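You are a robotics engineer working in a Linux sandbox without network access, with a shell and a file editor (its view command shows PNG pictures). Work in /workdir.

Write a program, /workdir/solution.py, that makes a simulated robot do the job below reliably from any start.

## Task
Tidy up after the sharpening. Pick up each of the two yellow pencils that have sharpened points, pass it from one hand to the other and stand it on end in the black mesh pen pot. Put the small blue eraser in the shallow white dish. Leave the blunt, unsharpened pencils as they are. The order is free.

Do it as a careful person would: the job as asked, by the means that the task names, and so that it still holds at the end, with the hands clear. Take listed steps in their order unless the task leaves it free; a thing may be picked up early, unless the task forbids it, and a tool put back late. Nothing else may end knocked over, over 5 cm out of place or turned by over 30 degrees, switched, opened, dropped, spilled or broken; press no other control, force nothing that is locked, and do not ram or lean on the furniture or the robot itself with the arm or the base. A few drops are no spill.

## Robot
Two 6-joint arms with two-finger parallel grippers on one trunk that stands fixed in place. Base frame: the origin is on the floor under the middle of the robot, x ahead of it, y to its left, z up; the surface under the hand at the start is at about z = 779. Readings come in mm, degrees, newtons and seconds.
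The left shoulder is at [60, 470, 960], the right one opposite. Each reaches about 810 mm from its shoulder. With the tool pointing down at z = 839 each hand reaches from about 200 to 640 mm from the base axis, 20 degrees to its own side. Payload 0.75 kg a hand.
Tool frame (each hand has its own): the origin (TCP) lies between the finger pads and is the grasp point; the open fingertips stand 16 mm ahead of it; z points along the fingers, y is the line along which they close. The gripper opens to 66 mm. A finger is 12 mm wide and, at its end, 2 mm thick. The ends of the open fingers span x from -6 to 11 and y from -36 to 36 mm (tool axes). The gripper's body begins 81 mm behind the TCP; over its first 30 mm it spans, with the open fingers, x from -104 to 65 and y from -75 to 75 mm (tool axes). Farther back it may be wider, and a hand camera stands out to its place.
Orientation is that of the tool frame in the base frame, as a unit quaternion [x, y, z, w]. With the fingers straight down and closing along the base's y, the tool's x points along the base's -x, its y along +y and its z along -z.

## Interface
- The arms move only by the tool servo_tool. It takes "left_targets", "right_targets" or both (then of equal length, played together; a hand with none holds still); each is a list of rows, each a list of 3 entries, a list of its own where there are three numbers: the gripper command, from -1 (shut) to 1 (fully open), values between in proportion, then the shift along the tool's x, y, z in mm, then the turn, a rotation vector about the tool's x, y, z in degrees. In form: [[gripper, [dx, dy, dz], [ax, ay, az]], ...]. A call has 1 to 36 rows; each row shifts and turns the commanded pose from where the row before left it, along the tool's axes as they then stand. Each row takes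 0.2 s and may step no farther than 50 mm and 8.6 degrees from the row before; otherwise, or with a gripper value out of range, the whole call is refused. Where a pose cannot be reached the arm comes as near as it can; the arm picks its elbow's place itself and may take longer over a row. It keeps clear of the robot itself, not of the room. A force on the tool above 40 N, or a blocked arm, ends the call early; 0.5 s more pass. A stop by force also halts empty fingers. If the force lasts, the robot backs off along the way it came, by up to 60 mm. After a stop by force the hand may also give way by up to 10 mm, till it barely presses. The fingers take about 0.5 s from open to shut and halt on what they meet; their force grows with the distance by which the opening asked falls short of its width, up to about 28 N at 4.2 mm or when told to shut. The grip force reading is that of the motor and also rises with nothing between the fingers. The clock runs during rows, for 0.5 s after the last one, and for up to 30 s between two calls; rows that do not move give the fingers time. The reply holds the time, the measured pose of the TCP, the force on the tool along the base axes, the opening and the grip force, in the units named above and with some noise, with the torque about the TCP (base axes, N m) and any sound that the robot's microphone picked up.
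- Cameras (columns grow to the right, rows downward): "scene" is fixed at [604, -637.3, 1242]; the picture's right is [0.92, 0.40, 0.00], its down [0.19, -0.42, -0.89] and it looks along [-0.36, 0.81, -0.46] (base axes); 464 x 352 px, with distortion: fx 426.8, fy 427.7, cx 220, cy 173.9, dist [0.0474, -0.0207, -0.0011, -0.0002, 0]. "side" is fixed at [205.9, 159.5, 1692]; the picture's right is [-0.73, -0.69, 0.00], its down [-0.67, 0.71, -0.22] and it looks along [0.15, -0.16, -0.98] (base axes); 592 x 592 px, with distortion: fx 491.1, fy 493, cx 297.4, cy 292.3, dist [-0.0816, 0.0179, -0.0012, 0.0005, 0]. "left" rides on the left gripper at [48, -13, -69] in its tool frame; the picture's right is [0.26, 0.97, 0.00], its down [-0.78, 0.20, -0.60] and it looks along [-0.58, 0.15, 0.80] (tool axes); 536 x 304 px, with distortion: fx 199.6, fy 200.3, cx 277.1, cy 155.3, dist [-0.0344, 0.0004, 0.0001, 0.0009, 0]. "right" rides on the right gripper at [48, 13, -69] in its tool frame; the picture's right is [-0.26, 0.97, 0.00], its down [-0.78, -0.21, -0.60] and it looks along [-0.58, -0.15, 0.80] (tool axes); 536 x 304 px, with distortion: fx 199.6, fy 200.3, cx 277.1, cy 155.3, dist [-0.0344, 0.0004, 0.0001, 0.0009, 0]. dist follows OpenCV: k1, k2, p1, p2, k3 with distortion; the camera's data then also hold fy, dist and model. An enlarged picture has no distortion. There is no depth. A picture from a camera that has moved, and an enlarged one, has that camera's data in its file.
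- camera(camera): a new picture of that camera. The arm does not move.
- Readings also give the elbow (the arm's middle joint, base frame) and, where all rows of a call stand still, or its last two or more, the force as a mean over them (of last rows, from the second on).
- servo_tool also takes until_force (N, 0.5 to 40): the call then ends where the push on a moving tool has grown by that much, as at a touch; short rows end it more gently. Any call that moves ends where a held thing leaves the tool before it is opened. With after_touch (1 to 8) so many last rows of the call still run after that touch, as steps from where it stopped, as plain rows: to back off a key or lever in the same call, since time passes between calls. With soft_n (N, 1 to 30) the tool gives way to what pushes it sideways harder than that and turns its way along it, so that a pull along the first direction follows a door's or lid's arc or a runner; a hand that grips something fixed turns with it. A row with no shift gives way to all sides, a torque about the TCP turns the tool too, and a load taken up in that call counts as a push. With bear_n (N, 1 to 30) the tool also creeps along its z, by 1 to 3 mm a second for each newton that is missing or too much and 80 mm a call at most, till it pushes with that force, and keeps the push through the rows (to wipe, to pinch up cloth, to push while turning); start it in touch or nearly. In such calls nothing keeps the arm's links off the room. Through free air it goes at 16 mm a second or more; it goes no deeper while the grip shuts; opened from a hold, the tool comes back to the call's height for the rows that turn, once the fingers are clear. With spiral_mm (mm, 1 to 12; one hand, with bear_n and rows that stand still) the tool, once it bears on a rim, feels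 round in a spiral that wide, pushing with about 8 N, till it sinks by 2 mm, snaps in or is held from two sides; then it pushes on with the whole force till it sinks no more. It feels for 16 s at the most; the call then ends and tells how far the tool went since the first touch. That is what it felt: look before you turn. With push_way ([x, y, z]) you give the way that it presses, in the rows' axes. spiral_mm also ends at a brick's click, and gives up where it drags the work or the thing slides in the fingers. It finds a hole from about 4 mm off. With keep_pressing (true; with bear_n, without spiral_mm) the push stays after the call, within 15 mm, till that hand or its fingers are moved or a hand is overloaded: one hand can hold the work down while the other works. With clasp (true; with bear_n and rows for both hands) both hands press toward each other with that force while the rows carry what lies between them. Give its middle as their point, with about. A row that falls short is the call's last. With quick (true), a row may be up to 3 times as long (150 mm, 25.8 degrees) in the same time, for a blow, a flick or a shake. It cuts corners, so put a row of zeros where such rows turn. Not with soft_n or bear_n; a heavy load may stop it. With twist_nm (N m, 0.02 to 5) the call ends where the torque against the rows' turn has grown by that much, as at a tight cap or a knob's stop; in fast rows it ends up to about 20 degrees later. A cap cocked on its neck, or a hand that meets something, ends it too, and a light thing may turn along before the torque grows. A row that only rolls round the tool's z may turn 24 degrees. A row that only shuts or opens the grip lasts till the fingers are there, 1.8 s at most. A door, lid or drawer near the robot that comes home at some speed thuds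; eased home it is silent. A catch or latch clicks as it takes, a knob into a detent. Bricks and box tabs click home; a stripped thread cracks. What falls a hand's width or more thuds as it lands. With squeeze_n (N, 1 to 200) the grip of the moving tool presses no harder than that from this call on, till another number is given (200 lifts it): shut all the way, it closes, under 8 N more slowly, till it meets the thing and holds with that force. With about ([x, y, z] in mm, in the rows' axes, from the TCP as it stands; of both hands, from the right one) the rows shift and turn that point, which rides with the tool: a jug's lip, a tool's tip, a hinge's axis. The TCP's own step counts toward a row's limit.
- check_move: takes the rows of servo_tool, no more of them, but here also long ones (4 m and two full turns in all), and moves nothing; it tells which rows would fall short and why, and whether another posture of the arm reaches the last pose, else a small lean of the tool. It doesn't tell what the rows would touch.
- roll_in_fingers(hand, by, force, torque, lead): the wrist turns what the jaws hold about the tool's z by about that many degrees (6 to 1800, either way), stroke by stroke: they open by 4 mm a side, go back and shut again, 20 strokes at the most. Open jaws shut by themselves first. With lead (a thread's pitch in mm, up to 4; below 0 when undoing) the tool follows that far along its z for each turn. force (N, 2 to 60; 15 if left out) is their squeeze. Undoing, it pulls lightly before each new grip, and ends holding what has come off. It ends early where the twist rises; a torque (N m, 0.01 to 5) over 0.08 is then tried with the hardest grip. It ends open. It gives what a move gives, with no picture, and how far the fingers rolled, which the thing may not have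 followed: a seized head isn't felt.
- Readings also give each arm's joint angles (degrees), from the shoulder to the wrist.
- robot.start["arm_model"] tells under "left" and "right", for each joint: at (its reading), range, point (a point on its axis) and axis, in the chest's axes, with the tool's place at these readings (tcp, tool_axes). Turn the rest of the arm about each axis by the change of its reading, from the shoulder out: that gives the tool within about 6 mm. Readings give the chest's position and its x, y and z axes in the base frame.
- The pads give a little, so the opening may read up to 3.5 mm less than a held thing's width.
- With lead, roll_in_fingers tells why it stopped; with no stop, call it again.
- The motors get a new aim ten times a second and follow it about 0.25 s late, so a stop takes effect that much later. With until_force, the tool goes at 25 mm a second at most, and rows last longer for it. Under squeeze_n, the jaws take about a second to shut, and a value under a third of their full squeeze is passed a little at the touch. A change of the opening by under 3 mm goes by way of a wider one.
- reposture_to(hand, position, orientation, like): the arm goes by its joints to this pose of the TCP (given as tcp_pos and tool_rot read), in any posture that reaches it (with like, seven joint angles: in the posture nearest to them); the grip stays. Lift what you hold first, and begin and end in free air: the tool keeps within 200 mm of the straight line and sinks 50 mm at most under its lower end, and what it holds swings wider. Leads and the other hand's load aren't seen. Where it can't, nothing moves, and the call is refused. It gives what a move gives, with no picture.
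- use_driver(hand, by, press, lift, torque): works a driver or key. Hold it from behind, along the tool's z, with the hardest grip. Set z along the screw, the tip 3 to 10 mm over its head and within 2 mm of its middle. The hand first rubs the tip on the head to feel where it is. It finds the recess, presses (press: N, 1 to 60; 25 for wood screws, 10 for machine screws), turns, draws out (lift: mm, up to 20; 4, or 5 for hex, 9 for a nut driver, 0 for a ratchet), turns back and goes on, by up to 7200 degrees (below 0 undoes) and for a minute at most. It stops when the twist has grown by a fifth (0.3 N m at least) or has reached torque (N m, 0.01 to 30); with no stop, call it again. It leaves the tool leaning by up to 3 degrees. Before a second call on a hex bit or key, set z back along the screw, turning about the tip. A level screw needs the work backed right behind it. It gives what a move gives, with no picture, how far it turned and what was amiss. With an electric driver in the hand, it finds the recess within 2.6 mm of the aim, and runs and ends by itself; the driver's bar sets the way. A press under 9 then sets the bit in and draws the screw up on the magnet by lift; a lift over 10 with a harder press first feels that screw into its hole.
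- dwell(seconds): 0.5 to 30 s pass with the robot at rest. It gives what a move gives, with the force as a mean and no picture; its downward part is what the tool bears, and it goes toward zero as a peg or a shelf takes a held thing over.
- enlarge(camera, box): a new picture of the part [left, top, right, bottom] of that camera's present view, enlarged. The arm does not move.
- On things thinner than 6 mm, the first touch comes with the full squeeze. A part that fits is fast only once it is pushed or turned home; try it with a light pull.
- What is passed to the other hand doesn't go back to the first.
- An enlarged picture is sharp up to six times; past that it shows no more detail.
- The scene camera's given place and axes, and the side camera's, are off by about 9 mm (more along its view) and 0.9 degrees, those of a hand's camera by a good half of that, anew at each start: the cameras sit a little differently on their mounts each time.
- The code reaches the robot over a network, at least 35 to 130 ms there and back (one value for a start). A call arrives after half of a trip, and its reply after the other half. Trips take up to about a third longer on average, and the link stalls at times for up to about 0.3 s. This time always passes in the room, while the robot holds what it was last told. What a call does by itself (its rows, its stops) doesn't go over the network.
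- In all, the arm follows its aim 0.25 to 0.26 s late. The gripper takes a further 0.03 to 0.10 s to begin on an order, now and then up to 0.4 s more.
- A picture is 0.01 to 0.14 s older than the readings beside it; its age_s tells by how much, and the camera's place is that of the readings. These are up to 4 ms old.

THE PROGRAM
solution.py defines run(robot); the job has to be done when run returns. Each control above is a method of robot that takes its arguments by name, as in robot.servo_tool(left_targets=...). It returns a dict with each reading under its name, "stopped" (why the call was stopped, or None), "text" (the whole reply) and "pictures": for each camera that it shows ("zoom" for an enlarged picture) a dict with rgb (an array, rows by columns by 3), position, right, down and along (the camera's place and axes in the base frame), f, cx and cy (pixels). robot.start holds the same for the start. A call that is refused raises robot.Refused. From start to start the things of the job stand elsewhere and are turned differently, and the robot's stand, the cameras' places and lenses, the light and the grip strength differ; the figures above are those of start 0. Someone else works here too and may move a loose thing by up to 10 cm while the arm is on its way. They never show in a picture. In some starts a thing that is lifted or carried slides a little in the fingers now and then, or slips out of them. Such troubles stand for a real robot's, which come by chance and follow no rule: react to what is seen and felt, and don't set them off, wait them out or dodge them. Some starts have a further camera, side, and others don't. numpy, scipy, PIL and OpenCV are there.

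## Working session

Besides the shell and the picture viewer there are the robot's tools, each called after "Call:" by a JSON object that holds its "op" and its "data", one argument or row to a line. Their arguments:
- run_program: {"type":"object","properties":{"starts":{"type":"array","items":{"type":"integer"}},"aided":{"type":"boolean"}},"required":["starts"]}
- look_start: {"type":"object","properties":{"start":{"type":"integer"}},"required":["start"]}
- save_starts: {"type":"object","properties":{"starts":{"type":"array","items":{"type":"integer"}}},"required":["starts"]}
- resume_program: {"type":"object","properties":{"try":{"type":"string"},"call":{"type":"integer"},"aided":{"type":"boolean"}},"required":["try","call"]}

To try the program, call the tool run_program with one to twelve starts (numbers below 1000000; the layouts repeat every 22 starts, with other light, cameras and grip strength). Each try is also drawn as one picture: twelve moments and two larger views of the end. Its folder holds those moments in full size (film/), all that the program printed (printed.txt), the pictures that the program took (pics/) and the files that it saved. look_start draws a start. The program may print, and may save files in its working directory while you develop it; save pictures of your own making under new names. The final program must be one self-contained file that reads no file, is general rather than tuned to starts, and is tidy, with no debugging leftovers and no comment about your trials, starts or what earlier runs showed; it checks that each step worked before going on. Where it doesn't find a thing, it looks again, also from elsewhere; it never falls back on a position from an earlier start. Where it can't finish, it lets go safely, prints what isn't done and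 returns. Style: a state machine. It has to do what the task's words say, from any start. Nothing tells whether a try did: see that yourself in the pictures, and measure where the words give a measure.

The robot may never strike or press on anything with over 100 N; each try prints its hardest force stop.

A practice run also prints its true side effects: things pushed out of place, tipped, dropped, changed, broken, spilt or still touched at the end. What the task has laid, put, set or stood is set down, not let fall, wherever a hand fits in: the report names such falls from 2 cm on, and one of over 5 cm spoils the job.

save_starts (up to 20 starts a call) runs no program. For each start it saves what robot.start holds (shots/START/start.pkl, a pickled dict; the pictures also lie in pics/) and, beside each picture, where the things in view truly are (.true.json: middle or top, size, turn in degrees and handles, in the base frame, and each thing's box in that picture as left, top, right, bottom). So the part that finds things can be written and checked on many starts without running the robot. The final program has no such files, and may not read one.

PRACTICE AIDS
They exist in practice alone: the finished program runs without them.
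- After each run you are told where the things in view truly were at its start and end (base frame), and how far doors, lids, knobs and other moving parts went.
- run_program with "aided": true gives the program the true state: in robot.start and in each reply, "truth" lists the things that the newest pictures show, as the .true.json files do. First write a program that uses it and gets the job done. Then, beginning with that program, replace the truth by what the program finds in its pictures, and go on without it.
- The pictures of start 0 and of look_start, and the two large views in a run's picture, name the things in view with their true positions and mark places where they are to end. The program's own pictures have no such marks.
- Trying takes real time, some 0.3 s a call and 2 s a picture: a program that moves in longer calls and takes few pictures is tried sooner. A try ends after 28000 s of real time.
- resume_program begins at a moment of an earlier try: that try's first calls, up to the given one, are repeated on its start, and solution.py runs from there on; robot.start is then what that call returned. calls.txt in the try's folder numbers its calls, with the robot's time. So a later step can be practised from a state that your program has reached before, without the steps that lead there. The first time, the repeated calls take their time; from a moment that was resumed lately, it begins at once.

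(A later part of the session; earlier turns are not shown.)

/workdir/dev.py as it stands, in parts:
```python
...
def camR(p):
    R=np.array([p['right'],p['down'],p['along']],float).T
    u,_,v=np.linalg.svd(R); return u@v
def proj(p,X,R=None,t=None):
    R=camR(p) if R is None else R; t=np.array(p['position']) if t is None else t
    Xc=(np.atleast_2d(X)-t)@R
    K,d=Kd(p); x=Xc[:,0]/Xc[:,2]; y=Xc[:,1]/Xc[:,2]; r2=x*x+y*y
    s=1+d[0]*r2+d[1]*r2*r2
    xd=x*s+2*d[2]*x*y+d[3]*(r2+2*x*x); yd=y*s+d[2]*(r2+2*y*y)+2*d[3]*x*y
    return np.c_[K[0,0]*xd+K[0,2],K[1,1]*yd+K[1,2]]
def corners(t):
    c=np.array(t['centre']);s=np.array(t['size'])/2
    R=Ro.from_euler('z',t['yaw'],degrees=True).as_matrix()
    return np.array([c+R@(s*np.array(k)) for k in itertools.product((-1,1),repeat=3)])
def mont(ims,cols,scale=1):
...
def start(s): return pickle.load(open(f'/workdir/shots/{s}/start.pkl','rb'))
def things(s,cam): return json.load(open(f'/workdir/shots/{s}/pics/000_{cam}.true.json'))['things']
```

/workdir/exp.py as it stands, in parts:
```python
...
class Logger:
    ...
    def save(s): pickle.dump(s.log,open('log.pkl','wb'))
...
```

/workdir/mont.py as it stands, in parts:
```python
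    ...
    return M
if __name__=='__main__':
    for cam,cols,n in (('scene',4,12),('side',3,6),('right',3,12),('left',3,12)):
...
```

```bash
cd /workdir; head -44 runs/004_start0/printed.txt | cut -c1-700; python3 - <<'E'
from dev import *
log=pickle.load(open('runs/004_start0/log.pkl','rb'))
ims=[]
for n,kw,r in log:
    if n in('camera','enlarge'):
        for c,p in r['pictures'].items():
            i=p['rgb'][...,::-1]
            if i.shape[1]>540: i=cv2.resize(i,None,fx=400/i.shape[0] if i.shape[1]/i.shape[0]<1.34 else 536/i.shape[1],fy=400/i.shape[0] if i.shape[1]/i.shape[0]<1.34 else 536/i.shape[1],interpolation=cv2.INTER_AREA)
            ims.append(i)
cv2.imwrite('v/a.png',mont([ims[k] for k in (1,2,6,7,8,11,9,10,12)],3))
E
```

```text
L 1.6 [ 302.5  246.6 1046.7] err [ 2.5 -3.4 -3.3] [0.17 0.19 0.09] F [ 11.7 -11.5   4.5] gap 66.1 0.1
R 3.5 [ 424.8 -130.8  983.1] err [-5.2 -0.8  3.1] [0.11 0.34 0.34] F [-17.2 -15.2  -5.5] gap 65.9 0.0
R 4.7 [ 429.6 -126.4  908.4] err [-0.4  3.6  8.4] [ 0.8  -0.34  0.23] F [2.8 3.7 6.2] gap 65.9 0.1
R 5.8 [ 428.8 -127.1  858.7] err [-1.2  2.9  8.7] [ 0.8  -0.34  0.34] F [3.1 3.7 5.9] gap 65.9 0.0
R 7.4 [ 426.6 -198.5  838.8] err [ -3.4   1.5 -11.2] [-0.61  1.38 -0.2 ] F [16.2 12.3 -4.1] gap 65.9 0.0
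R 10.2 [ 480.  -150.7  901.7] err [ 0.  -0.7  1.7] [ 0.58 -0.09  0.27] F [-19.5 -15.8  -3.3] gap 65.9 0.1
R 13.9 [ 381.3 -101.3  886.2] err [  1.3  -1.3 -13.8] [-1.14  1.06 -0.25] F [16.9 17.5 -1.5] gap 65.9 0.0
24.515410661697388
R 16.3 [ 428.5 -198.4  851. ] err [-1.5  1.6 -9. ] [-0.46  1.26  0.57] F [15.2 12.3 -3.7] gap 65.9 0.0
half 17.3 [ 428.8 -199.5  850.5] err [-1.2  0.5 -9.5] [-0.46  1.15  0.34] F [14.3 11.3 -3.6] gap 32.9 0.0
shut 18.3 [ 428.7 -199.6  850.6] err [-1.3  0.4 -9.4] [-0.46  1.15  0.34] F [15.6 12.1 -3.1] gap 0.3 22.1
{'position': array([ 381.3, -186.3,  920.2]), 'right': array([ 0.2513,  0.9678, -0.0136]), 'down': array([ 0.7889, -0.1966,  0.5822]), 'along': array([ 0.5608, -0.1571, -0.813 ]), 'f': 608.9, 'cx': 259.2, 'cy': 230.7, 'age_s': 0.049, 'rgb': (306, 536, 3)}
{'position': array([ 381.3, -186.3,  920.2]), 'right': array([ 0.2513,  0.9678, -0.0136]), 'down': array([ 0.7889, -0.1966,  0.5822]), 'along': array([ 0.5608, -0.1571, -0.813 ]), 'f': 191.1, 'cx': 278.2, 'cy': 156.6, 'age_s': 0.033, 'rgb': (306, 536, 3)}
{'stopped': None, 'text': 'right hand would fall short: row 1 (row 1: joint 2 at its end (1 is at the shoulder); short by 238.0 mm and 0.0 degrees; no clear posture reaches the last pose from here)', 'right hand would fall short': 'row 1 (row 1: joint 2 at its end (1 is at the shoulder); short by 238.0 mm and 0.0 degrees; no clear posture reaches the last pose from here)', 'truth': [{'name': 'sharpened pencil', 'centre': [460.0, -30.0, 789.0], 'size': [190.0, 8.0, 7.0], 'yaw': 180.0, 'tilt': 0, 'foot_top_z': [785.0, 792.0]}, {'name': 'pen pot', 'top': [468.0, 184.0, 764.0], 'size': [55.0, 55.0], 'yaw': 6.0}, {'name': 'sharpened pencil', 'centre': [459.0, -105.0, 789.0], 'size': [190.0, 8.0, 
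pre 20.4 [ 407.3 -228.3  821.6] err [-2.7  1.7 -8.4] [-0.34  1.15  0.34] F [14.3 10.5 -6.1] gap 32.9 0.0
dn 21.1 [ 407.5 -228.3  821.4] err [-2.5  1.7 -6.6] [-0.34  1.03  0.34] F [ 8.7  6.2 -2.1] gap 32.9 0.0
dn 21.9 [ 408.6 -227.4  821.2] err [-1.4  2.6 -4.8] [-0.11  0.57  0.46] F [10.1  8.4 -2.7] gap 32.9 0.0
dn 22.7 [ 409.2 -227.4  820.6] err [-0.8  2.6 -3.4] [0.11 0.46 0.34] F [10.3  8.5 -0.7] gap 32.9 0.0
dn 23.4 [ 409.7 -227.1  820.5] err [-0.3  2.9 -1.5] [0.23 0.23 0.34] F [8.1 6.7 0.8] gap 32.9 0.2
dn 24.2 [ 410.2 -226.8  820.3] err [0.2 3.2 0.3] [0.34 0.11 0.46] F [5.4 4.2 1.1] gap 32.9 0.0
dn 24.9 [ 411.  -226.5  820.3] err [1.  3.5 2.3] [ 0.46 -0.23  0.34] F [5.8 4.1 3. ] gap 32.9 0.0
dn 25.7 [ 411.5 -225.8  820.1] err [1.5 4.2 4.1] [ 0.57 -0.46  0.34] F [4.4 4.3 4.2] gap 32.9 0.1
dn 26.4 [ 411.7 -225.8  819.9] err [1.7 4.2 5.9] [ 0.69 -0.57  0.46] F [1.7 1.4 4.9] gap 32.9 0.1
dn 27.2 [ 412.2 -225.6  818.4] err [2.2 4.4 6.4] [ 0.69 -0.57  0.46] F [0.1 1.  4.9] gap 32.9 0.1
dn 27.9 [ 412.7 -225.4  816.8] err [2.7 4.6 6.8] [ 0.8  -0.69  0.34] F [3.5 3.2 6.1] gap 32.9 0.0
dn 28.7 [ 412.3 -225.8  815.1] err [2.3 4.2 7.1] [ 0.8  -0.69  0.34] F [4.  3.4 5.6] gap 32.9 0.0
dn 29.4 [ 411.8 -226.1  812.7] err [1.8 3.9 6.7] [ 0.8  -0.57  0.34] F [0.6 1.1 5.4] gap 32.9 0.0
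dn 30.2 [ 412.1 -225.9  810.9] err [2.1 4.1 6.9] [ 0.8  -0.57  0.34] F [1.9 1.5 6.1] gap 32.9 0.1
dn 30.9 [ 412.2 -225.9  808.6] err [2.2 4.1 6.6] [ 0.8  -0.57  0.46] F [2.2 3.2 5.8] gap 32.9 0.0
dn 31.6 [ 412.2 -225.9  807.3] err [2.2 4.1 7.3] [ 0.8  -0.57  0.46] F [1.5 2.4 5.6] gap 32.9 0.1
dn 32.4 [ 412.7 -225.8  804.9] err [2.7 4.2 6.9] [ 0.8  -0.69  0.46] F [3.3 2.5 6.4] gap 32.9 0.0
dn 33.2 [ 412.3 -226.   803.2] err [2.3 4.  7.2] [ 0.8  -0.69  0.46] F [3.2 2.8 6. ] gap 32.9 0.1
dn 33.9 [ 412.2 -226.5  800.8] err [2.2 3.5 6.8] [ 0.8  -0.57  0.46] F [0.7 1.7 7.2] gap 32.9 0.1
dn 34.7 [ 412.3 -226.4  800.7] err [2.3 3.6 8.7] [ 0.8  -0.57  0.46] F [ 1.9  1.5 12.3] gap 32.8 0.7
dn 35.4 [ 412.3 -226.4  800.6] err [ 2.3  3.6 10.6] [ 0.8  -0.69  0.34] F [-4.6 -2.5 14.5] gap 32.9 0.9
dn 36.2 [ 412.4 -226.2  800.5] err [ 2.4  3.8 12.5] [ 0.8  -0.69  0.23] F [-5.2 -3.9 17.9] gap 33.6 1.7
dn 36.9 [ 412.6 -226.1  800.4] err [ 2.6  3.9 14.4] [ 0.92 -0.69  0.11] F [-7.4 -4.2 22. ] gap 33.4 1.3
up 37.8 [ 412.6 -226.1  800.4] err [ 2.6  3.9 12.4] [ 0.92 -0.69  0.11] F [-2.4 -0.1 20.2] gap 33.4 2.2
up 38.5 [ 412.6 -226.2  800.5] err [ 2.6  3.8 10.5] [ 0.92 -0.69  0.11] F [-3.3  0.1 16.1] gap 33.4 2.1
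up 39.3 [ 412.6 -226.2  800.5] err [2.6 3.8 8.5] [ 0.92 -0.69 -0.  ] F [-3.6 -0.1 12.8] gap 33.7 1.2
up 40.0 [ 412.5 -226.3  800.6] err [2.5 3.7 6.6] [ 0.92 -0.69 -0.  ] F [-2.9 -0.7  8.8] gap 32.9 0.7
up 40.8 [ 412.5 -226.4  800.7] err [2.5 3.6 4.7] [ 0.8  -0.69  0.11] F [-1.7 -1.5  6.8] gap 33.4 0.4
up 41.5 [ 412.3 -226.5  800.8] err [2.3 3.5 2.8] [ 0.8  -0.57  0.46] F [-0.4 -0.8  1.6] gap 32.6 0.0
up 42.3 [ 410.9 -227.2  801. ] err [0.9 2.8 1. ] [ 0.57 -0.34  0.34] F [1.2 0.9 0.1] gap 32.9 0.1
```

View /workdir/v/a.png

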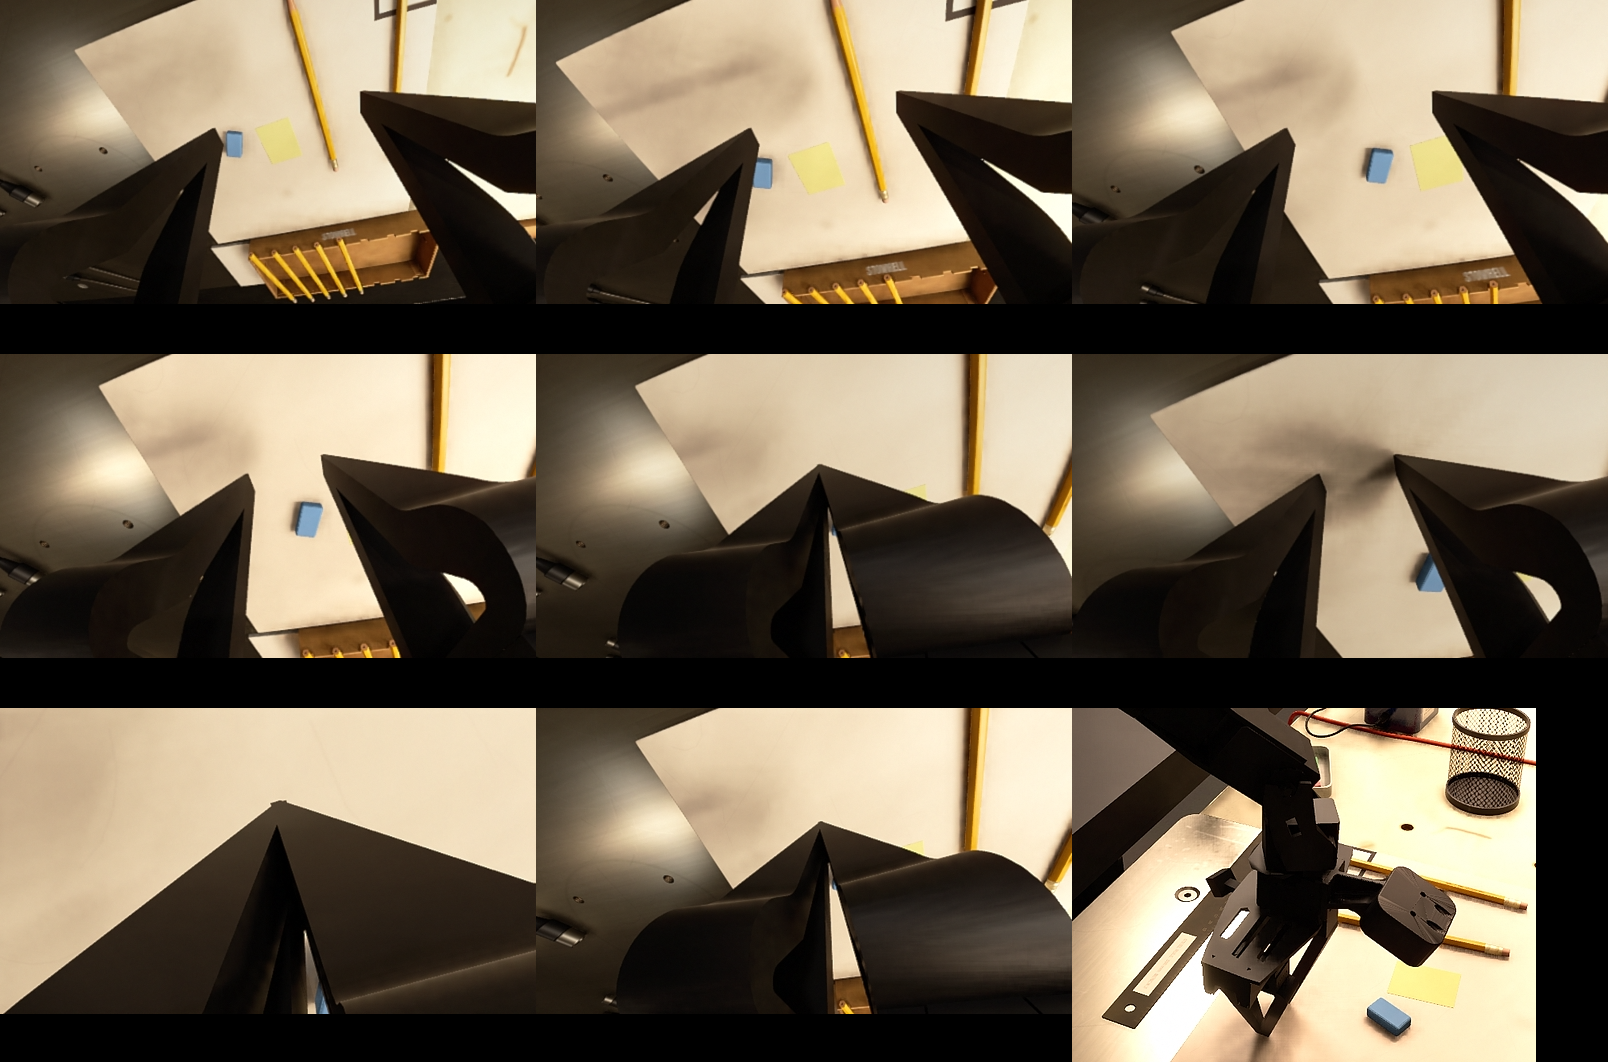

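```bash
cd /workdir; cat >> dev.py <<'E'
class Kin:
    def __init__(s,start,h):
        m=start['arm_model'][h]; idx=[0,1,3,4,5,6]; s.idx=idx
        s.at=np.array(m['at'])[idx]; s.pt=np.array(m['point'])[idx]+[0,0,960]; s.ax=np.array(m['axis'])[idx]; s.ax/=np.linalg.norm(s.ax,axis=1)[:,None]
        s.tcp=np.array(m['tcp'])+[0,0,960]; u,_,v=np.linalg.svd(np.array(m['tool_axes']).T); s.R=u@v
    def fk(s,q,jac=False):
        R=np.eye(3); t=np.zeros(3); A=[];P=[]
        for a,p,d in zip(s.ax,s.pt,np.radians(q-s.at)):
            A.append(R@a);P.append(R@p+t)
            Q=Ro.from_rotvec(a*d).as_matrix(); t=R@(p-Q@p)+t; R=R@Q
        p=R@s.tcp+t
        if not jac: return p,R@s.R
        A=np.array(A);P=np.array(P)
        return p,R@s.R,np.r_[np.cross(A,p-P).T,A.T]*np.pi/180
    def ik(s,p,R,q):
        q=np.array(q,float)
        for _ in range(30):
            p0,R0,J=s.fk(q,True); e=np.r_[p-p0,Ro.from_matrix(R@R0.T).as_rotvec()]
            d=np.linalg.solve(J,e); q+=d*min(1,15/np.abs(d).max())
            if np.abs(d).max()<1e-4: break
        return q
def fit_cam(p,th,prior=True):
    H,W=p['rgb'].shape[:2]
    use=[t for t in th if 'box' in t and t['name'] in('small block eraser','sticky note','sharpened pencil','square work board','eraser dish','steel ruler','pen pot') and 'centre' in t]
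    C=[]
    for t in use:
        c=corners(t)
        if t['name']=='pen pot':
            a=np.linspace(0,6.283,40); c=np.r_[[np.array(t['centre'])+[40*np.cos(x),40*np.sin(x),z] for x in a for z in(-49,49)]]
        if t['name']=='sharpened pencil':
            d=np.array([np.cos(np.radians(t['yaw'])),np.sin(np.radians(t['yaw'])),0]); n=np.array([-d[1],d[0],0]); m=np.array(t['centre'])-[0,0,.5]
            c=np.array([m+94*d,m+75*d+4*n,m+75*d-4*n]+[m-95*d+3.5*(np.cos(x)*n+[0,0,np.sin(x)]) for x in np.arange(8)*.785])
        C.append(c)
    R0=camR(p); t0=np.array(p['position'])
    def res(x):
        R=Ro.from_rotvec(np.radians(x[3:])).as_matrix()@R0; t=t0+x[:3]; out=[]
        for th_,c in zip(use,C):
            uv=proj(p,c,R,t); b=np.array(th_['box'],float); e=np.r_[uv.min(0),uv.max(0)]-b+0.5
            ok=np.r_[b[:2]>1,b[2]<W-2,b[3]<H-2]
            if not ok.all(): ok=ok*0.3
            if th_['name']=='eraser dish': ok=ok*0.3
            out.append(e*ok)
        return np.r_[np.concatenate(out),x[:3]/30,x[3:]/10]
    x=np.zeros(6)
    for fs in(5,2,0.7): x=least_squares(res,x,loss='cauchy',f_scale=fs).x
    r=res(x)[:-6]
    return x,np.sum((np.abs(r)<1.2)&(r!=0))
E
python3 - <<'E'
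from dev import *
np.set_printoptions(precision=1,suppress=True,linewidth=200)
log=pickle.load(open('runs/004_start0/log.pkl','rb'))
st=log[0][2]; K=Kin(st,'right')
cp=np.array(st['right_tcp_pos']); cR=Ro.from_quat(st['right_tool_rot']).as_matrix()
qp=K.at; last=st
for i,(n,kw,r) in enumerate(log[:62]):
    if n=='servo_tool' and 'right_targets' in kw:
        for g,d,a in kw['right_targets']:
            cp=cp+cR@np.array(d); cR=cR@Ro.from_rotvec(np.radians(a)).as_matrix()
        q=np.array(r['right_joint angles'])[K.idx]; p,R=K.fk(q)
        qc=K.ik(cp,cR,q); last=r
        if i<30 or i%4==0: print(i,'fkerr',p-r['right_tcp_pos'],'dq',q-qp,'lag',np.round(qc-q,2).tolist())
        qp=q
    if n=='camera':
        p=r['pictures']['right']; x,k=fit_cam(p,r['truth'])
        tcp=np.array(last['right_tcp_pos']); dt=x[:3]+Ro.from_rotvec(np.radians(x[3:])).apply(tcp-p['position'])-(tcp-p['position'])
        print('      cam err',x,k,'at tcp',dt)
for s in range(12):
    d=start(s)
    for h in('right','left'):
        p=d['pictures'][h]; x,k=fit_cam(p,things(s,h)); tcp=np.array(d[h+'_tcp_pos'])
        dt=x[:3]+Ro.from_rotvec(np.radians(x[3:])).apply(tcp-p['position'])-(tcp-p['position'])
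        print(s,h,x,k,dt,end=' | ')
    print()
E
```

```text
2 fkerr [0.1 0.1 0.2] dq [-17.3  15.6  -6.5   0.3  -9.6 -17.6] lag [-0.23, 0.99, -1.02, -0.27, -0.03, 0.03]Traceback (most recent call last):
  File "<stdin>", line 16, in <module>
  File "/workdir/dev.py", line 77, in fit_cam
    for fs in(5,2,0.7): x=least_squares(res,x,loss='cauchy',f_scale=fs).x
                          ~~~~~~~~~~~~~^^^^^^^^^^^^^^^^^^^^^^^^^^^^^^^^
    return func(*args, **kwargs)
    vector_fun = VectorFunction(
        fun_wrapped,
    ...<6 lines>...
        workers=workers
    )
    self._update_fun()
    ~~~~~~~~~~~~~~~~^^
    self.f = self.fun_wrapped(xp_copy(self.x))
             ~~~~~~~~~~~~~~~~^^^^^^^^^^^^^^^^^
    return np.atleast_1d(self.fun(x))
                         ~~~~~~~~^^^
    return self.f(x, *self.args, **self.kwargs)
           ~~~~~~^^^^^^^^^^^^^^^^^^^^^^^^^^^^^^
  File "/workdir/dev.py", line 75, in res
    return np.r_[np.concatenate(out),x[:3]/30,x[3:]/10]
                 ~~~~~~~~~~~~~~^^^^^
ValueError: need at least one array to concatenate
```

```bash
cd /workdir; python3 - <<'E'
from dev import *
np.set_printoptions(precision=1,suppress=True,linewidth=200)
log=pickle.load(open('runs/004_start0/log.pkl','rb'))
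st=log[0][2]; K=Kin(st,'right')
print(log[3][2].keys(), log[3][2]['truth'][:2], log[3][2]['pictures']['right'].keys())
cp=np.array(st['right_tcp_pos']); cR=Ro.from_quat(st['right_tool_rot']).as_matrix()
qp=K.at; last=st
for i,(n,kw,r) in enumerate(log[:62]):
    if n=='servo_tool' and 'right_targets' in kw:
        for g,d,a in kw['right_targets']:
            cp=cp+cR@np.array(d); cR=cR@Ro.from_rotvec(np.radians(a)).as_matrix()
        q=np.array(r['right_joint angles'])[K.idx]; p,R=K.fk(q)
        qc=K.ik(cp,cR,q); last=r
        if i<26 or i%4==0: print(i,'fkerr',p-r['right_tcp_pos'],'dq',q-qp,'lag',np.round(qc-q,2).tolist())
        qp=q
for s in range(12):
    d=start(s)
    for h in('right','left'):
        p=d['pictures'][h]; x,k=fit_cam(p,things(s,h)); tcp=np.array(d[h+'_tcp_pos'])
        dt=x[:3]+Ro.from_rotvec(np.radians(x[3:])).apply(tcp-p['position'])-(tcp-p['position'])
        print(s,h,x,k,dt,end=' | ')
    print()
E
```

```text
dict_keys(['stopped', 'text', 'taken', 'truth', 'pictures']) [{'name': 'sharpened pencil', 'centre': [460.0, -30.0, 789.0], 'size': [190.0, 8.0, 7.0], 'yaw': 180.0, 'tilt': 0, 'foot_top_z': [785.0, 792.0]}, {'name': 'pen pot', 'top': [468.0, 184.0, 764.0], 'size': [55.0, 55.0], 'yaw': 6.0}] dict_keys(['position', 'right', 'down', 'along', 'f', 'cx', 'cy', 'fy', 'dist', 'model', 'age_s', 'rgb'])
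2 fkerr [0.1 0.1 0.2] dq [-17.3  15.6  -6.5   0.3  -9.6 -17.6] lag [-0.23, 0.99, -1.02, -0.27, -0.03, 0.03]
4 fkerr [-0.5 -0.  -0. ] dq [  0.    3.    9.4   0.1 -13.3  -0.1] lag [-0.23, 0.69, 0.47, -0.37, -0.32, 0.12]
6 fkerr [-0.2  0.1 -0.3] dq [ 0.   3.1  4.6  0.  -7.7 -0.1] lag [-0.23, 1.02, -0.11, -0.37, -0.07, 0.22]
8 fkerr [-0.4  0.  -0.5] dq [ -6.4  -5.2  13.6   0.   -6.  -35.9] lag [-0.28, -1.66, 0.34, -0.39, -0.23, -0.33]
10 fkerr [-0.2  0.3 -0.4] dq [  0.7   7.9 -27.    0.1  17.1  70.2] lag [0.19, 0.49, -0.63, -0.45, 0.54, 0.64]
12 fkerr [0.3 0.  0. ] dq [ 11.8  -5.9  13.4  -0.5  -5.6 -87.4] lag [0.25, -1.9, 0.49, -0.01, -0.05, -0.09]
14 fkerr [ 0.1 -0.3 -0.1] dq [-12.7  -3.   12.6   0.4  -9.7  46.2] lag [-0.09, -1.56, 0.73, -0.37, -0.53, 0.66]
16 fkerr [-0.1 -0.2 -0.6] dq [-0.1  0.   0.2  0.  -0.2  0.2] lag [0.01, -1.56, 0.53, -0.37, -0.33, 0.46]
18 fkerr [0.4 0.2 0.1] dq [ 0.  -0.1  0.   0.  -0.1  0. ] lag [0.01, -1.46, 0.53, -0.37, -0.23, 0.46]
22 fkerr [ 0.   0.1 -0.3] dq [0.  0.  0.1 0.  0.  0. ] lag [0.01, -1.46, 0.43, -0.37, -0.23, 0.46]
24 fkerr [0.1 0.2 0.1] dq [-1.4 -2.5 10.9  0.  -8.5 -1.5] lag [-0.27, -1.39, 0.47, -0.37, -0.25, 0.27]
25 fkerr [-0.1  0.2  0.2] dq [ 0.  -0.1  0.2  0.  -0.3 -0.1] lag [-0.27, -1.06, 0.35, -0.37, -0.25, 0.37]
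28 fkerr [-0.2  0.4  0.2] dq [ 0.   0.   0.   0.  -0.2  0. ] lag [-0.27, -0.39, 0.39, -0.37, -0.07, 0.37]
32 fkerr [-0.  -0.3  0. ] dq [ 0.   0.   0.1  0.  -0.1  0. ] lag [-0.17, 0.53, 0.48, -0.37, -0.28, 0.37]
36 fkerr [-0.2 -0.1 -0.4] dq [ 0.   0.3  0.1  0.  -0.1  0. ] lag [-0.17, 0.67, 0.33, -0.37, -0.17, 0.47]
40 fkerr [-0.4  0.1 -0.4] dq [ 0.   0.4  0.1  0.  -0.4  0. ] lag [-0.17, 0.64, 0.44, -0.37, -0.15, 0.47]
44 fkerr [-0.   0.6  0.1] dq [0. 0. 0. 0. 0. 0.] lag [-0.17, 1.23, 0.41, -0.37, -0.6, 0.47]
52 fkerr [0.5 0.1 0.2] dq [ 0.   0.  -0.1  0.   0.   0. ] lag [-0.07, 0.73, 0.33, -0.37, 0.07, 0.17]
56 fkerr [ 0.1 -0.1 -0.3] dq [0.  0.  0.  0.  0.3 0. ] lag [-0.07, -0.25, 0.14, -0.37, 0.34, 0.57]
60 fkerr [ 0.2 -0.2 -0.1] dq [ 0.   0.  -0.1 -0.1  0.2  0.1] lag [-0.07, 4.2, 1.26, -0.27, -7.23, 0.47]
0 right [  5.4 -13.4  -2.5  -0.7   1.8   1. ] 31 [  3.5 -13.5  -3.7] | 0 left [-6.2 -1.8  1.7 -1.1 -1.   1.7] 27 [-5.4 -1.6  2.3] | 
1 right [-1.6 -2.8  1.6 -1.2 -0.5  0.3] 29 [-0.9 -4.   2.3] | 1 left [-9.2  6.2  5.2 -0.3 -0.1 -0.8] 32 [-8.8  5.1  5.2] | 
2 right [-7.1 -3.2  3.5  4.9  1.5 -0.1] 39 [-9.   2.8  1.4] | 2 left [49.7 -3.8  1.6  0.9  9.3  2.7] 19 [37.3 -0.8 -4.6] | 
3 right [-0.3 -1.9 -2.6  1.1 -2.1 -0.3] 19 [ 2.1 -0.9 -1.1] | 3 left [-13.9  -5.5  15.3  -2.6   1.3  -0.7] 34 [-15.3  -9.2  13.8] | 
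4 right [-1.9  1.1 -1.3  2.1  1.6 -2.5] 28 [-4.5  1.8 -3.1] | 4 left [  6.3   4.7 -10.2   1.1   0.8  -1.9] 22 [  5.8   4.5 -10.6] | 
5 right [-9.7  1.8  1.1  4.3  1.   0.4] 24 [-10.9   7.4  -0.6] | 5 left [10.4 -0.5 -3.1  0.7  3.4  4.6] 28 [ 5.   3.9 -5.5] | 
6 right [-21.6  15.3   8.8   0.9  -3.7  -0.3] 21 [-17.3  16.1  11.7] | 6 left [21.1 -3.1  0.1  4.7  3.8 -1.3] 24 [16.8  1.7 -1.7] | 
7 right [-9.   4.3 -2.6 -0.2 -3.2 -0.3] 25 [-5.3  3.8  0.1] | 7 left [ 2.2 -1.  -4.9  1.5 -1.6  3.2] 30 [ 3.2  3.5 -3.2] | 
8 right [ 7.2  1.7 -3.  -0.8  2.1  1.7] 22 [ 5.1  2.1 -4.5] | 8 left [ 7.  -4.9 -5.5  2.6 -4.  -0.4] 21 [11.8 -2.2 -1.3] | 
9 right [-13.3   0.9  -8.    1.7  -3.2  -0.4] 23 [-9.6  2.6 -5.7] | 9 left [-3.4  1.4  1.3  0.5  0.4 -0.7] 29 [-3.8  1.4  1.1] | 
10 right [-1.   8.4  0.5 -2.5 -1.9 -2.9] 24 [0.5 3.  2.7] | 10 left [ 1.5 -8.4 -0.6 -6.1  0.4  4.5] 32 [  0.1 -12.1  -2.2] | 
11 right [ 4.9 12.7 -4.1 -1.3 -0.1  0. ] 22 [ 5.  11.1 -3.7] | 11 left [ 2.9  8.8 -3.9  2.3  0.1 -4.7] 32 [ 3.8  7.6 -3.5] | 
```

```bash
cd /workdir; cat > base.py <<'E'
import numpy as np
from scipy.spatial.transform import Rotation

UP = np.array([0.0, 0.0, 1.0])
FINGERS_DOWN = np.diag([-1.0, 1.0, -1.0])
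FULL_GAP = 66.0
TIP = 16.0


class Trouble(Exception):
    """A step did not work out."""


def unit(v):
    return np.asarray(v, float) / np.linalg.norm(v)


def turn(rotvec_deg):
    return Rotation.from_rotvec(np.radians(rotvec_deg)).as_matrix()


def turn_of(matrix):
    return np.degrees(Rotation.from_matrix(matrix).as_rotvec())


def heading(v):
    return float(np.degrees(np.arctan2(v[1], v[0])))


def level(deg):
    return np.array([np.cos(np.radians(deg)), np.sin(np.radians(deg)), 0.0])


def wrap(deg, period=360.0):
    return (deg + period / 2) % period - period / 2


def attitude(yaw, tilt=0.0, roll=0.0):
    """Tool axes with the fingers swung from straight down by tilt towards the heading yaw."""
    return turn([0, 0, yaw]) @ turn([0, -tilt, 0]) @ FINGERS_DOWN @ turn([0, 0, roll])


class Chain:
    """Kinematics of one arm, from the model that the robot reports."""

    USED = [0, 1, 3, 4, 5, 6]

    def __init__(self, start, side):
        model = start["arm_model"][side]
        chest = np.array(start["chest position"], float)
        self.home = np.array(model["at"], float)[self.USED]
        self.limits = np.array(model["range"], float)[self.USED]
        self.points = np.array(model["point"], float)[self.USED] + chest
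        self.axes = np.array([unit(model["axis"][j]) for j in self.USED])
        self.tcp = np.array(model["tcp"], float) + chest
        self.rot = Rotation.from_matrix(np.array(model["tool_axes"], float).T).as_matrix()
        self.shoulder = self.points[1]
        self.span = np.linalg.norm(self.points[2] - self.points[1]) + np.linalg.norm(self.points[4] - self.points[2])
        self.hand = np.linalg.norm(self.tcp - self.points[4])

    def links(self, q):
        """The rigid motion of each link away from its place at the start."""
        rot, shift, out = np.eye(3), np.zeros(3), []
        for step, point in zip(turn(self.axes * (q - self.home)[:, None]), self.points):
            rot, shift = rot @ step, rot @ (point - step @ point) + shift
            out.append((rot, shift))
        return out

    def pose(self, q):
        rot, shift = self.links(q)[-1]
        return rot @ self.tcp + shift, rot @ self.rot

    def solve(self, pos, rot, margin=8.0):
        """Joint angles for a tool pose, elbow up and forearm unflipped, or None."""
        wrist = pos - self.hand * rot[:, 2] - self.shoulder
        if np.linalg.norm(wrist) > self.span - margin:
            return None
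        q = self.home.copy()
        q[0] += wrap(heading(wrist) - heading(self.points[4] - self.shoulder)) * self.axes[0, 2]
        q[3] = 0.0
        for free in ([0, 1, 2], [4, 5], [3, 4, 5], [0, 1, 2, 3, 4, 5]):
            for _ in range(25):
                links = self.links(q)
                axes = np.array([r @ a for (r, _), a in zip(links, self.axes)])
                points = np.array([r @ p + s for (r, s), p in zip(links, self.points)])
                now = links[-1][0] @ self.rot
                end = links[-1][0] @ self.tcp + links[-1][1] - self.hand * now[:, 2]
                rows = slice(0, 3) if free[-1] == 2 else slice(3, 6) if free[0] else slice(0, 6)
                error = np.r_[(wrist + self.shoulder - end) / 5, turn_of(rot @ now.T)][rows]
                jac = np.r_[np.radians(np.cross(axes, end - points).T) / 5, axes.T][rows][:, free]
                damping = np.diag([3e-3 if j == 3 else 1e-6 for j in free])
                pull = np.array([q[3] if j == 3 else 0.0 for j in free]) * 0.1
                step = np.linalg.solve(jac.T @ jac + damping, jac.T @ error - damping @ pull)
                q[free] += step * min(1.0, 30.0 / max(np.abs(step).max(), 1e-9))
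                if np.abs(step).max() < 0.01:
                    break
        q[5] = wrap(q[5])
        got, now = self.pose(q)
        if np.linalg.norm(got - pos) > 1.5 or np.linalg.norm(turn_of(rot @ now.T)) > 0.8:
            return None
        inside = np.all(q > self.limits[:, 0] + 3) and np.all(q < self.limits[:, 1] - 3)
        return q if inside else None


class Arm:
    """One arm. It leads each joint by the lag that the joint's friction has shown."""

    def __init__(self, robot, side):
        self.robot, self.side = robot, side
        self.chain = Chain(robot.start, side)
        self.read(robot.start)
        self.lag = np.array([[-0.2, -1.2, -0.6, -0.2, -0.3, -0.3], [0.2, 0.8, 0.5, 0.2, 0.3, 0.3]])
        self.grip = 1.0
        self.resync()

    def read(self, reply):
        self.pos = np.array(reply[self.side + "_tcp_pos"], float)
        self.rot = Rotation.from_quat(reply[self.side + "_tool_rot"]).as_matrix()
        self.q = np.array(reply[self.side + "_joint angles"], float)[Chain.USED]
        self.gap = float(reply[self.side + "_finger_gap"])
        self.force = np.array(reply[self.side + "_wrist_force"], float)
        self.last = reply

    def resync(self):
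        self.aim, self.lead = self.q.copy(), np.zeros(6)

    def facing(self, pos, tilt=0.0, roll=0.0):
        """Tool axes with the fingers in the arm's own upright plane through pos."""
        return attitude(heading(pos - self.chain.shoulder), tilt, roll)

    def reaches(self, pos, rot, margin=8.0):
        return self.chain.solve(np.asarray(pos, float), rot, margin) is not None

    def move(self, pos, rot=None, speed=150.0, straight=False, learn=True):
        pos = np.asarray(pos, float)
        here, now = self.chain.pose(self.aim)
        rot = now if rot is None else rot
        goal = self.chain.solve(pos, rot, 3.0)
        if goal is None:
            raise Trouble(f"the {self.side} hand cannot reach {np.round(pos)}")
        swing = turn_of(now.T @ rot)
        count = int(np.ceil(max(np.linalg.norm(pos - here) / (0.2 * speed), np.abs(goal - self.aim).max() / (speed / 22), 1)))
        path = []
        for k in range(1, count + 1):
            q = self.chain.solve(here + (pos - here) * k / count, now @ turn(swing * k / count), 1.0) if straight and k < count else None
            path.append(self.aim + (goal - self.aim) * k / count if q is None else q)
        self.follow(path, learn)

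    def follow(self, path, learn=True):
        rows, before = [], self.q.copy()
        pos, rot = self.chain.pose(self.aim + self.lead)
        last = self.q if len(path) == 1 else self.aim
        for q in path:
            step = q - last
            self.lead = np.clip(self.lead + 8 * step, self.lag[0], self.lag[1])
            self.aim = last = q
            to_pos, to_rot = self.chain.pose(q + self.lead)
            swing = turn_of(rot.T @ to_rot)
            parts = int(max(np.linalg.norm(to_pos - pos) // 48, np.linalg.norm(swing) // 8.3)) + 1
            for k in range(parts):
                shift = (rot @ turn(swing * k / parts)).T @ (to_pos - pos) / parts
                rows.append([self.grip, shift.tolist(), (swing / parts).tolist()])
            pos, rot = to_pos, to_rot
        self.send(rows + self.rest(1))
        if learn:
            seen = self.aim + self.lead - self.q
            for j in range(6):
                for k in (0, 1):
                    if self.lead[j] == self.lag[k, j] and abs(self.q[j] - before[j]) > 0.15 and abs(seen[j] - self.lag[k, j]) < 1.5 and (j not in (3, 5) or abs(self.q[4]) > 25):
                        self.lag[k, j] += 0.7 * (seen[j] - self.lag[k, j])
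                        self.aim[j] += self.lead[j] - self.lag[k, j]
                        self.lead[j] = self.lag[k, j]
            self.lag[0] = np.minimum(self.lag[0], self.lag[1] - 0.05)

    def rest(self, count):
        return [[self.grip, [0, 0, 0], [0, 0, 0]]] * count

    def send(self, rows, **options):
        for first in range(0, len(rows), 36):
            reply = self.robot.servo_tool(**{self.side + "_targets": rows[first:first + 36]}, **options)
            self.read(reply)
            if reply["stopped"]:
                self.resync()
                raise Trouble(f"the {self.side} arm was stopped: {reply['stopped']}")

    def open_to(self, gap):
        self.grip = float(np.clip(2 * gap / FULL_GAP - 1, -1, 1))
        self.send(self.rest(2))
E
cat > solution.py <<'E'
import sys; sys.path.insert(0,'/workdir')
from exp import Logger
from base import *
np.set_printoptions(precision=1,suppress=True,linewidth=200)
def run(robot):
    robot=Logger(robot)
    try: main(robot)
    finally: robot.save()
def main(robot):
    R=Arm(robot,'right'); L=Arm(robot,'left')
    def go(A,p,o=None,**k):
        p=np.array(p,float); A.move(p,o,**k); print(A.side,A.last['time'],p,'err',A.pos-p,turn_of(A.rot@o.T) if o is not None else '',A.q,'F',A.force,A.gap)
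    T=robot.start['truth']
    pen=[t for t in T if t['name']=='sharpened pencil'][0]; pot=np.array([t for t in T if t['name']=='pen pot' and 'centre' in t][0]['centre'])
    dish=np.array([t for t in T if t['name']=='eraser dish'][0]['centre'])
    p=np.r_[dish[:2],920]; go(L,p,L.facing(p,0)); robot.camera(camera='left')
    p=np.array([300,200,1050.]); go(L,p,L.facing(p,30))
    c=np.array(pen['centre']); d=-level(pen['yaw']); g=c-50*d; o=attitude(heading(d),15)
    go(R,np.r_[g[:2]-d[:2]*30,880],o); robot.camera(camera='right'); robot.enlarge(camera='right',box=[200,20,380,122]); robot.enlarge(camera='right',box=[200,120,380,222])
    R.open_to(40)
    go(R,np.r_[g[:2],825],o,straight=True); robot.camera(camera='right')
    z=812
    while z>780:
        go(R,np.r_[g[:2],z],o,straight=True,speed=50,learn=False)
        if R.pos[2]-z>3: break
        z-=3
    robot.camera(camera='right')
    go(R,R.pos,o,learn=False)
    R.open_to(0); print(R.gap); robot.camera(camera='right')
    go(R,np.r_[g[:2],880],o,straight=True); robot.camera(camera='right')
    H=np.array([440,-70,920.]); go(R,H,R.facing(H,105)); robot.enlarge(camera='scene',box=[0,0,464,352])
    G=H+[0,0,110]; o=L.facing(G,50); out=level(heading(G-L.chain.shoulder))
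    p=G-70*out; go(L,p,L.facing(p,50)); robot.camera(camera='left')
    p=p+40*o[:,1]; go(L,p,L.facing(p,50)); robot.camera(camera='left')
    p=G-35*out; go(L,p,L.facing(p,50)); robot.camera(camera='left')
    go(L,G,o,straight=True); robot.camera(camera='left'); robot.camera(camera='side'); robot.camera(camera='scene')
    L.open_to(0); print(L.gap,R.gap,L.force); robot.camera(camera='left')
    R.open_to(66);print(L.gap); robot.camera(camera='right')
    p=H-90*level(heading(H-R.chain.shoulder)); go(R,p,R.facing(p,105),straight=True); robot.camera(camera='right')
    p=np.r_[pot[:2],1045]; go(L,p,L.facing(p,50)); robot.camera(camera='left')
    p=pot-230*level(heading(pot-R.chain.shoulder)); p[2]=950; go(R,p,R.facing(p,35)); robot.camera(camera='right'); robot.camera(camera='scene')
    p=np.r_[pot[:2],930]; go(L,p,L.facing(p,50),straight=True,speed=80); robot.camera(camera='right')
    L.open_to(30); robot.camera(camera='right')
    p=p-70*L.rot[:,2]; go(L,p,L.facing(p,50),straight=True); robot.camera(camera='right')
    print(R.lag.round(2).tolist(),L.lag.round(2).tolist())
E
cat > show.py <<'E'
import sys; from dev import *
def pics(run):
    log=pickle.load(open(f'/workdir/runs/{run}/log.pkl','rb'))
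    return [(i,c,p) for i,(n,kw,r) in enumerate(log) if n in('camera','enlarge') for c,p in r['pictures'].items()]
if __name__=='__main__':
    P=pics(sys.argv[1]); sel=eval(sys.argv[2]) if len(sys.argv)>2 else range(len(P)); ims=[]
    sc=float(sys.argv[4]) if len(sys.argv)>4 else 1
    for k in sel:
        i,c,p=P[k]; im=p['rgb'][...,::-1].copy(); f=min(536/im.shape[1],306/im.shape[0]); im=cv2.resize(im,None,fx=f,fy=f,interpolation=cv2.INTER_AREA) if f<0.99 else im
        cv2.putText(im,f'{k} {c}',(3,16),0,0.55,(0,255,0),2); ims.append(im)
    cv2.imwrite('/workdir/v/a.png',mont(ims,int(sys.argv[3]) if len(sys.argv)>3 else 3,sc)); print(len(P))
E
python3 - <<'E'
from base import *; import dev,time
st=dev.start(0)
for h in('left','right'):
    c=Chain(st,h); rng=np.random.default_rng(0); bad=0; t=time.time()
    for k in range(200):
        q=np.array([rng.uniform(10,80),rng.uniform(-20,50),rng.uniform(40,140),rng.uniform(-50,50)*(k%2),rng.uniform(-90,100),rng.uniform(-150,150)])
        s=c.solve(*c.pose(q))
        if s is None or np.abs(s-q).max()>3: bad+=1; print(q.round(),s if s is None else s.round())
    print(bad,(time.time()-t)/200)
E
```

```text
[ 16.  21.  60.  31.   3. 147.] [ 17.  21.  60.  26.   3. 152.]
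[ 51.  -7. 138. -39.  -4. -32.] [ 51.  -7. 138. -35.  -4. -36.]
[ 52. -18.  74. -50.   2.  32.] [ 52. -18.  74. -26.   2.   9.]
[ 66.  11.  44. -31. -73. -50.] None
[  67.   -3.  126.  -32.    1. -111.] [  67.   -3.  126.  -15.    1. -128.]
5 0.008921042680740357
[ 47. -14. 138.   0. -89.  82.] None
[ 16.  21.  60.  31.   3. 147.] [ 17.  21.  60.  26.   3. 151.]
[ 65.  19.  62.   0. -88.  64.] None
[ 51.  -7. 138. -39.  -4. -32.] [ 51.  -7. 138. -35.  -4. -36.]
[ 79.  44.  69.  31. -73. 124.] None
[ 74.  33.  90.  34. -89.  50.] None
[ 52. -18.  74. -50.   2.  32.] [ 52. -18.  74. -27.   2.   9.]
[ 15.   7.  56.  -0. -88.  98.] None
[ 66.  11.  44. -31. -73. -50.] None
[ 29.  46.  51.   0. -86. -79.] None
[  67.   -3.  126.  -32.    1. -111.] [  67.   -3.  126.  -15.    1. -128.]
11 0.008018600940704345
```

```bash
cd /workdir; python3 - <<'E'
import re
s=open('base.py').read()
a=s.index('class Chain:'); b=s.index('class Arm:')
new='''class Chain:
    """Kinematics of one arm (waist, shoulder, elbow, spherical wrist), from the robot's own model."""

    USED = [0, 1, 3, 4, 5, 6]

    def __init__(self, start, side):
        model = start["arm_model"][side]
        home = np.array(model["at"], float)[self.USED]
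        points = np.array(model["point"], float)[self.USED] + start["chest position"]
        axes = np.array(model["axis"], float)[self.USED]
        tool = np.array(model["tool_axes"], float)
        self.limits = np.array(model["range"], float)[self.USED]
        self.shoulder = points[1]
        upper, fore = points[2] - points[1], points[4] - points[2]
        self.upper, self.fore = np.linalg.norm(upper), np.linalg.norm(fore)
        self.hand = np.linalg.norm(model["tcp"] + np.array(start["chest position"]) - points[4])
        yaw = heading(upper + fore)
        across = np.cross(UP, level(yaw))
        self.sign = np.sign([axes[0, 2], axes[1] @ across, axes[2] @ across, axes[3] @ fore, axes[4] @ across, axes[5] @ tool[2]])
        dips = [np.degrees(np.arctan2(-v[2], v @ level(yaw))) for v in (upper, fore)]
        self.zero = np.array([yaw, dips[0], dips[1] - dips[0], 0, 0, 0]) - np.r_[(self.sign * home)[:3], 0, 0, 0]
        self.mount = attitude(0, 90)

    def pose(self, q):
        yaw, dip, bend, *wrist = self.zero + self.sign * q
        upper, fore = (turn([0, 0, yaw]) @ turn([0, d, 0]) for d in (dip, dip + bend))
        rot = fore @ Rotation.from_euler("XYX", wrist, degrees=True).as_matrix() @ self.mount
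        return self.shoulder + self.upper * upper[:, 0] + self.fore * fore[:, 0] + self.hand * rot[:, 2], rot

    def solve(self, pos, rot, margin=8.0):
        """Joint angles for a tool pose, elbow up and forearm unflipped, or None."""
        wrist = pos - self.hand * rot[:, 2] - self.shoulder
        far = np.linalg.norm(wrist)
        if not 120 < far < self.upper + self.fore - margin:
            return None
        at_shoulder, at_wrist = (np.degrees(np.arccos((a * a + far * far - b * b) / (2 * a * far)))
                                 for a, b in ((self.upper, self.fore), (self.fore, self.upper)))
        yaw, dip, bend = heading(wrist), -np.degrees(np.arcsin(wrist[2] / far)) - at_shoulder, at_shoulder + at_wrist
        rest = (turn([0, 0, yaw]) @ turn([0, dip + bend, 0])).T @ rot @ self.mount.T
        twist = 0.0 if abs(rest[1, 0]) < 0.008 else wrap(np.degrees(np.arctan2(rest[1, 0], -rest[2, 0])), 180)
        rest = turn([-twist, 0, 0]) @ rest
        pitch, roll = np.degrees([np.arctan2(-rest[2, 0], rest[0, 0]), np.arctan2(-rest[1, 2], rest[1, 1])])
        q = (np.array([yaw, dip, bend, twist, pitch, roll]) - self.zero) * self.sign
        return q if np.all(q > self.limits[:, 0] + 3) and np.all(q < self.limits[:, 1] - 3) else None


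'''
open('base.py','w').write(s[:a]+new+s[b:])
E
python3 - <<'E'
from base import *; import dev,time
np.set_printoptions(precision=2,suppress=True)
for s in (0,5):
  st=dev.start(s)
  for h in('left','right'):
    c=Chain(st,h); K=dev.Kin(st,h); rng=np.random.default_rng(0); bad=0; t=time.time(); E=[]
    for k in range(200):
        q=np.array([rng.uniform(10,80),rng.uniform(-20,50),rng.uniform(40,140),rng.uniform(-50,50)*(k%2),rng.uniform(-90,100),rng.uniform(-150,150)])
        p,R=c.pose(q); p2,R2=K.fk(q); E.append([np.linalg.norm(p-p2),np.linalg.norm(turn_of(R@R2.T))])
        s=c.solve(p,R)
        if s is None or np.abs(s-q).max()>3: bad+=1; print(q.round(),s if s is None else s.round())
    print(bad,(time.time()-t)/200,np.max(E,0),c.zero,c.sign,c.upper,c.fore,c.hand)
E
```

```text
[ 66.  45.  67.   4.  -6. 129.] [ 66.  45.  67.  -0.  -6. 133.]
1 0.0006540679931640625 [0.32 0.07] [ -0.   -78.77 -11.22   0.     0.     0.  ] [-1.  1.  1. -1.  1. -1.] 305.8649048191048 300.01168310584177 199.71154197992658
[ 66.  45.  67.   4.  -6. 129.] [ 66.  45.  67.   0.  -6. 133.]
1 0.000553297996520996 [0.41 0.08] [  0.   -78.77 -11.24   0.     0.     0.  ] [1. 1. 1. 1. 1. 1.] 305.85828417749286 299.9903498447909 199.81251212073778
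[ 66.  45.  67.   4.  -6. 129.] [ 66.  45.  67.  -0.  -6. 133.]
1 0.0006181454658508301 [0.43 0.07] [  0.   -78.78 -11.23   0.     0.     0.  ] [-1.  1.  1. -1.  1. -1.] 305.79722039286094 300.0310817232108 199.7171499896791
[ 66.  45.  67.   4.  -6. 129.] [ 66.  45.  67.   0.  -6. 133.]
1 0.0005526363849639893 [0.47 0.07] [ -0.   -78.77 -11.24   0.     0.     0.  ] [1. 1. 1. 1. 1. 1.] 305.8314078050193 300.0260988647488 199.7126435656991
```

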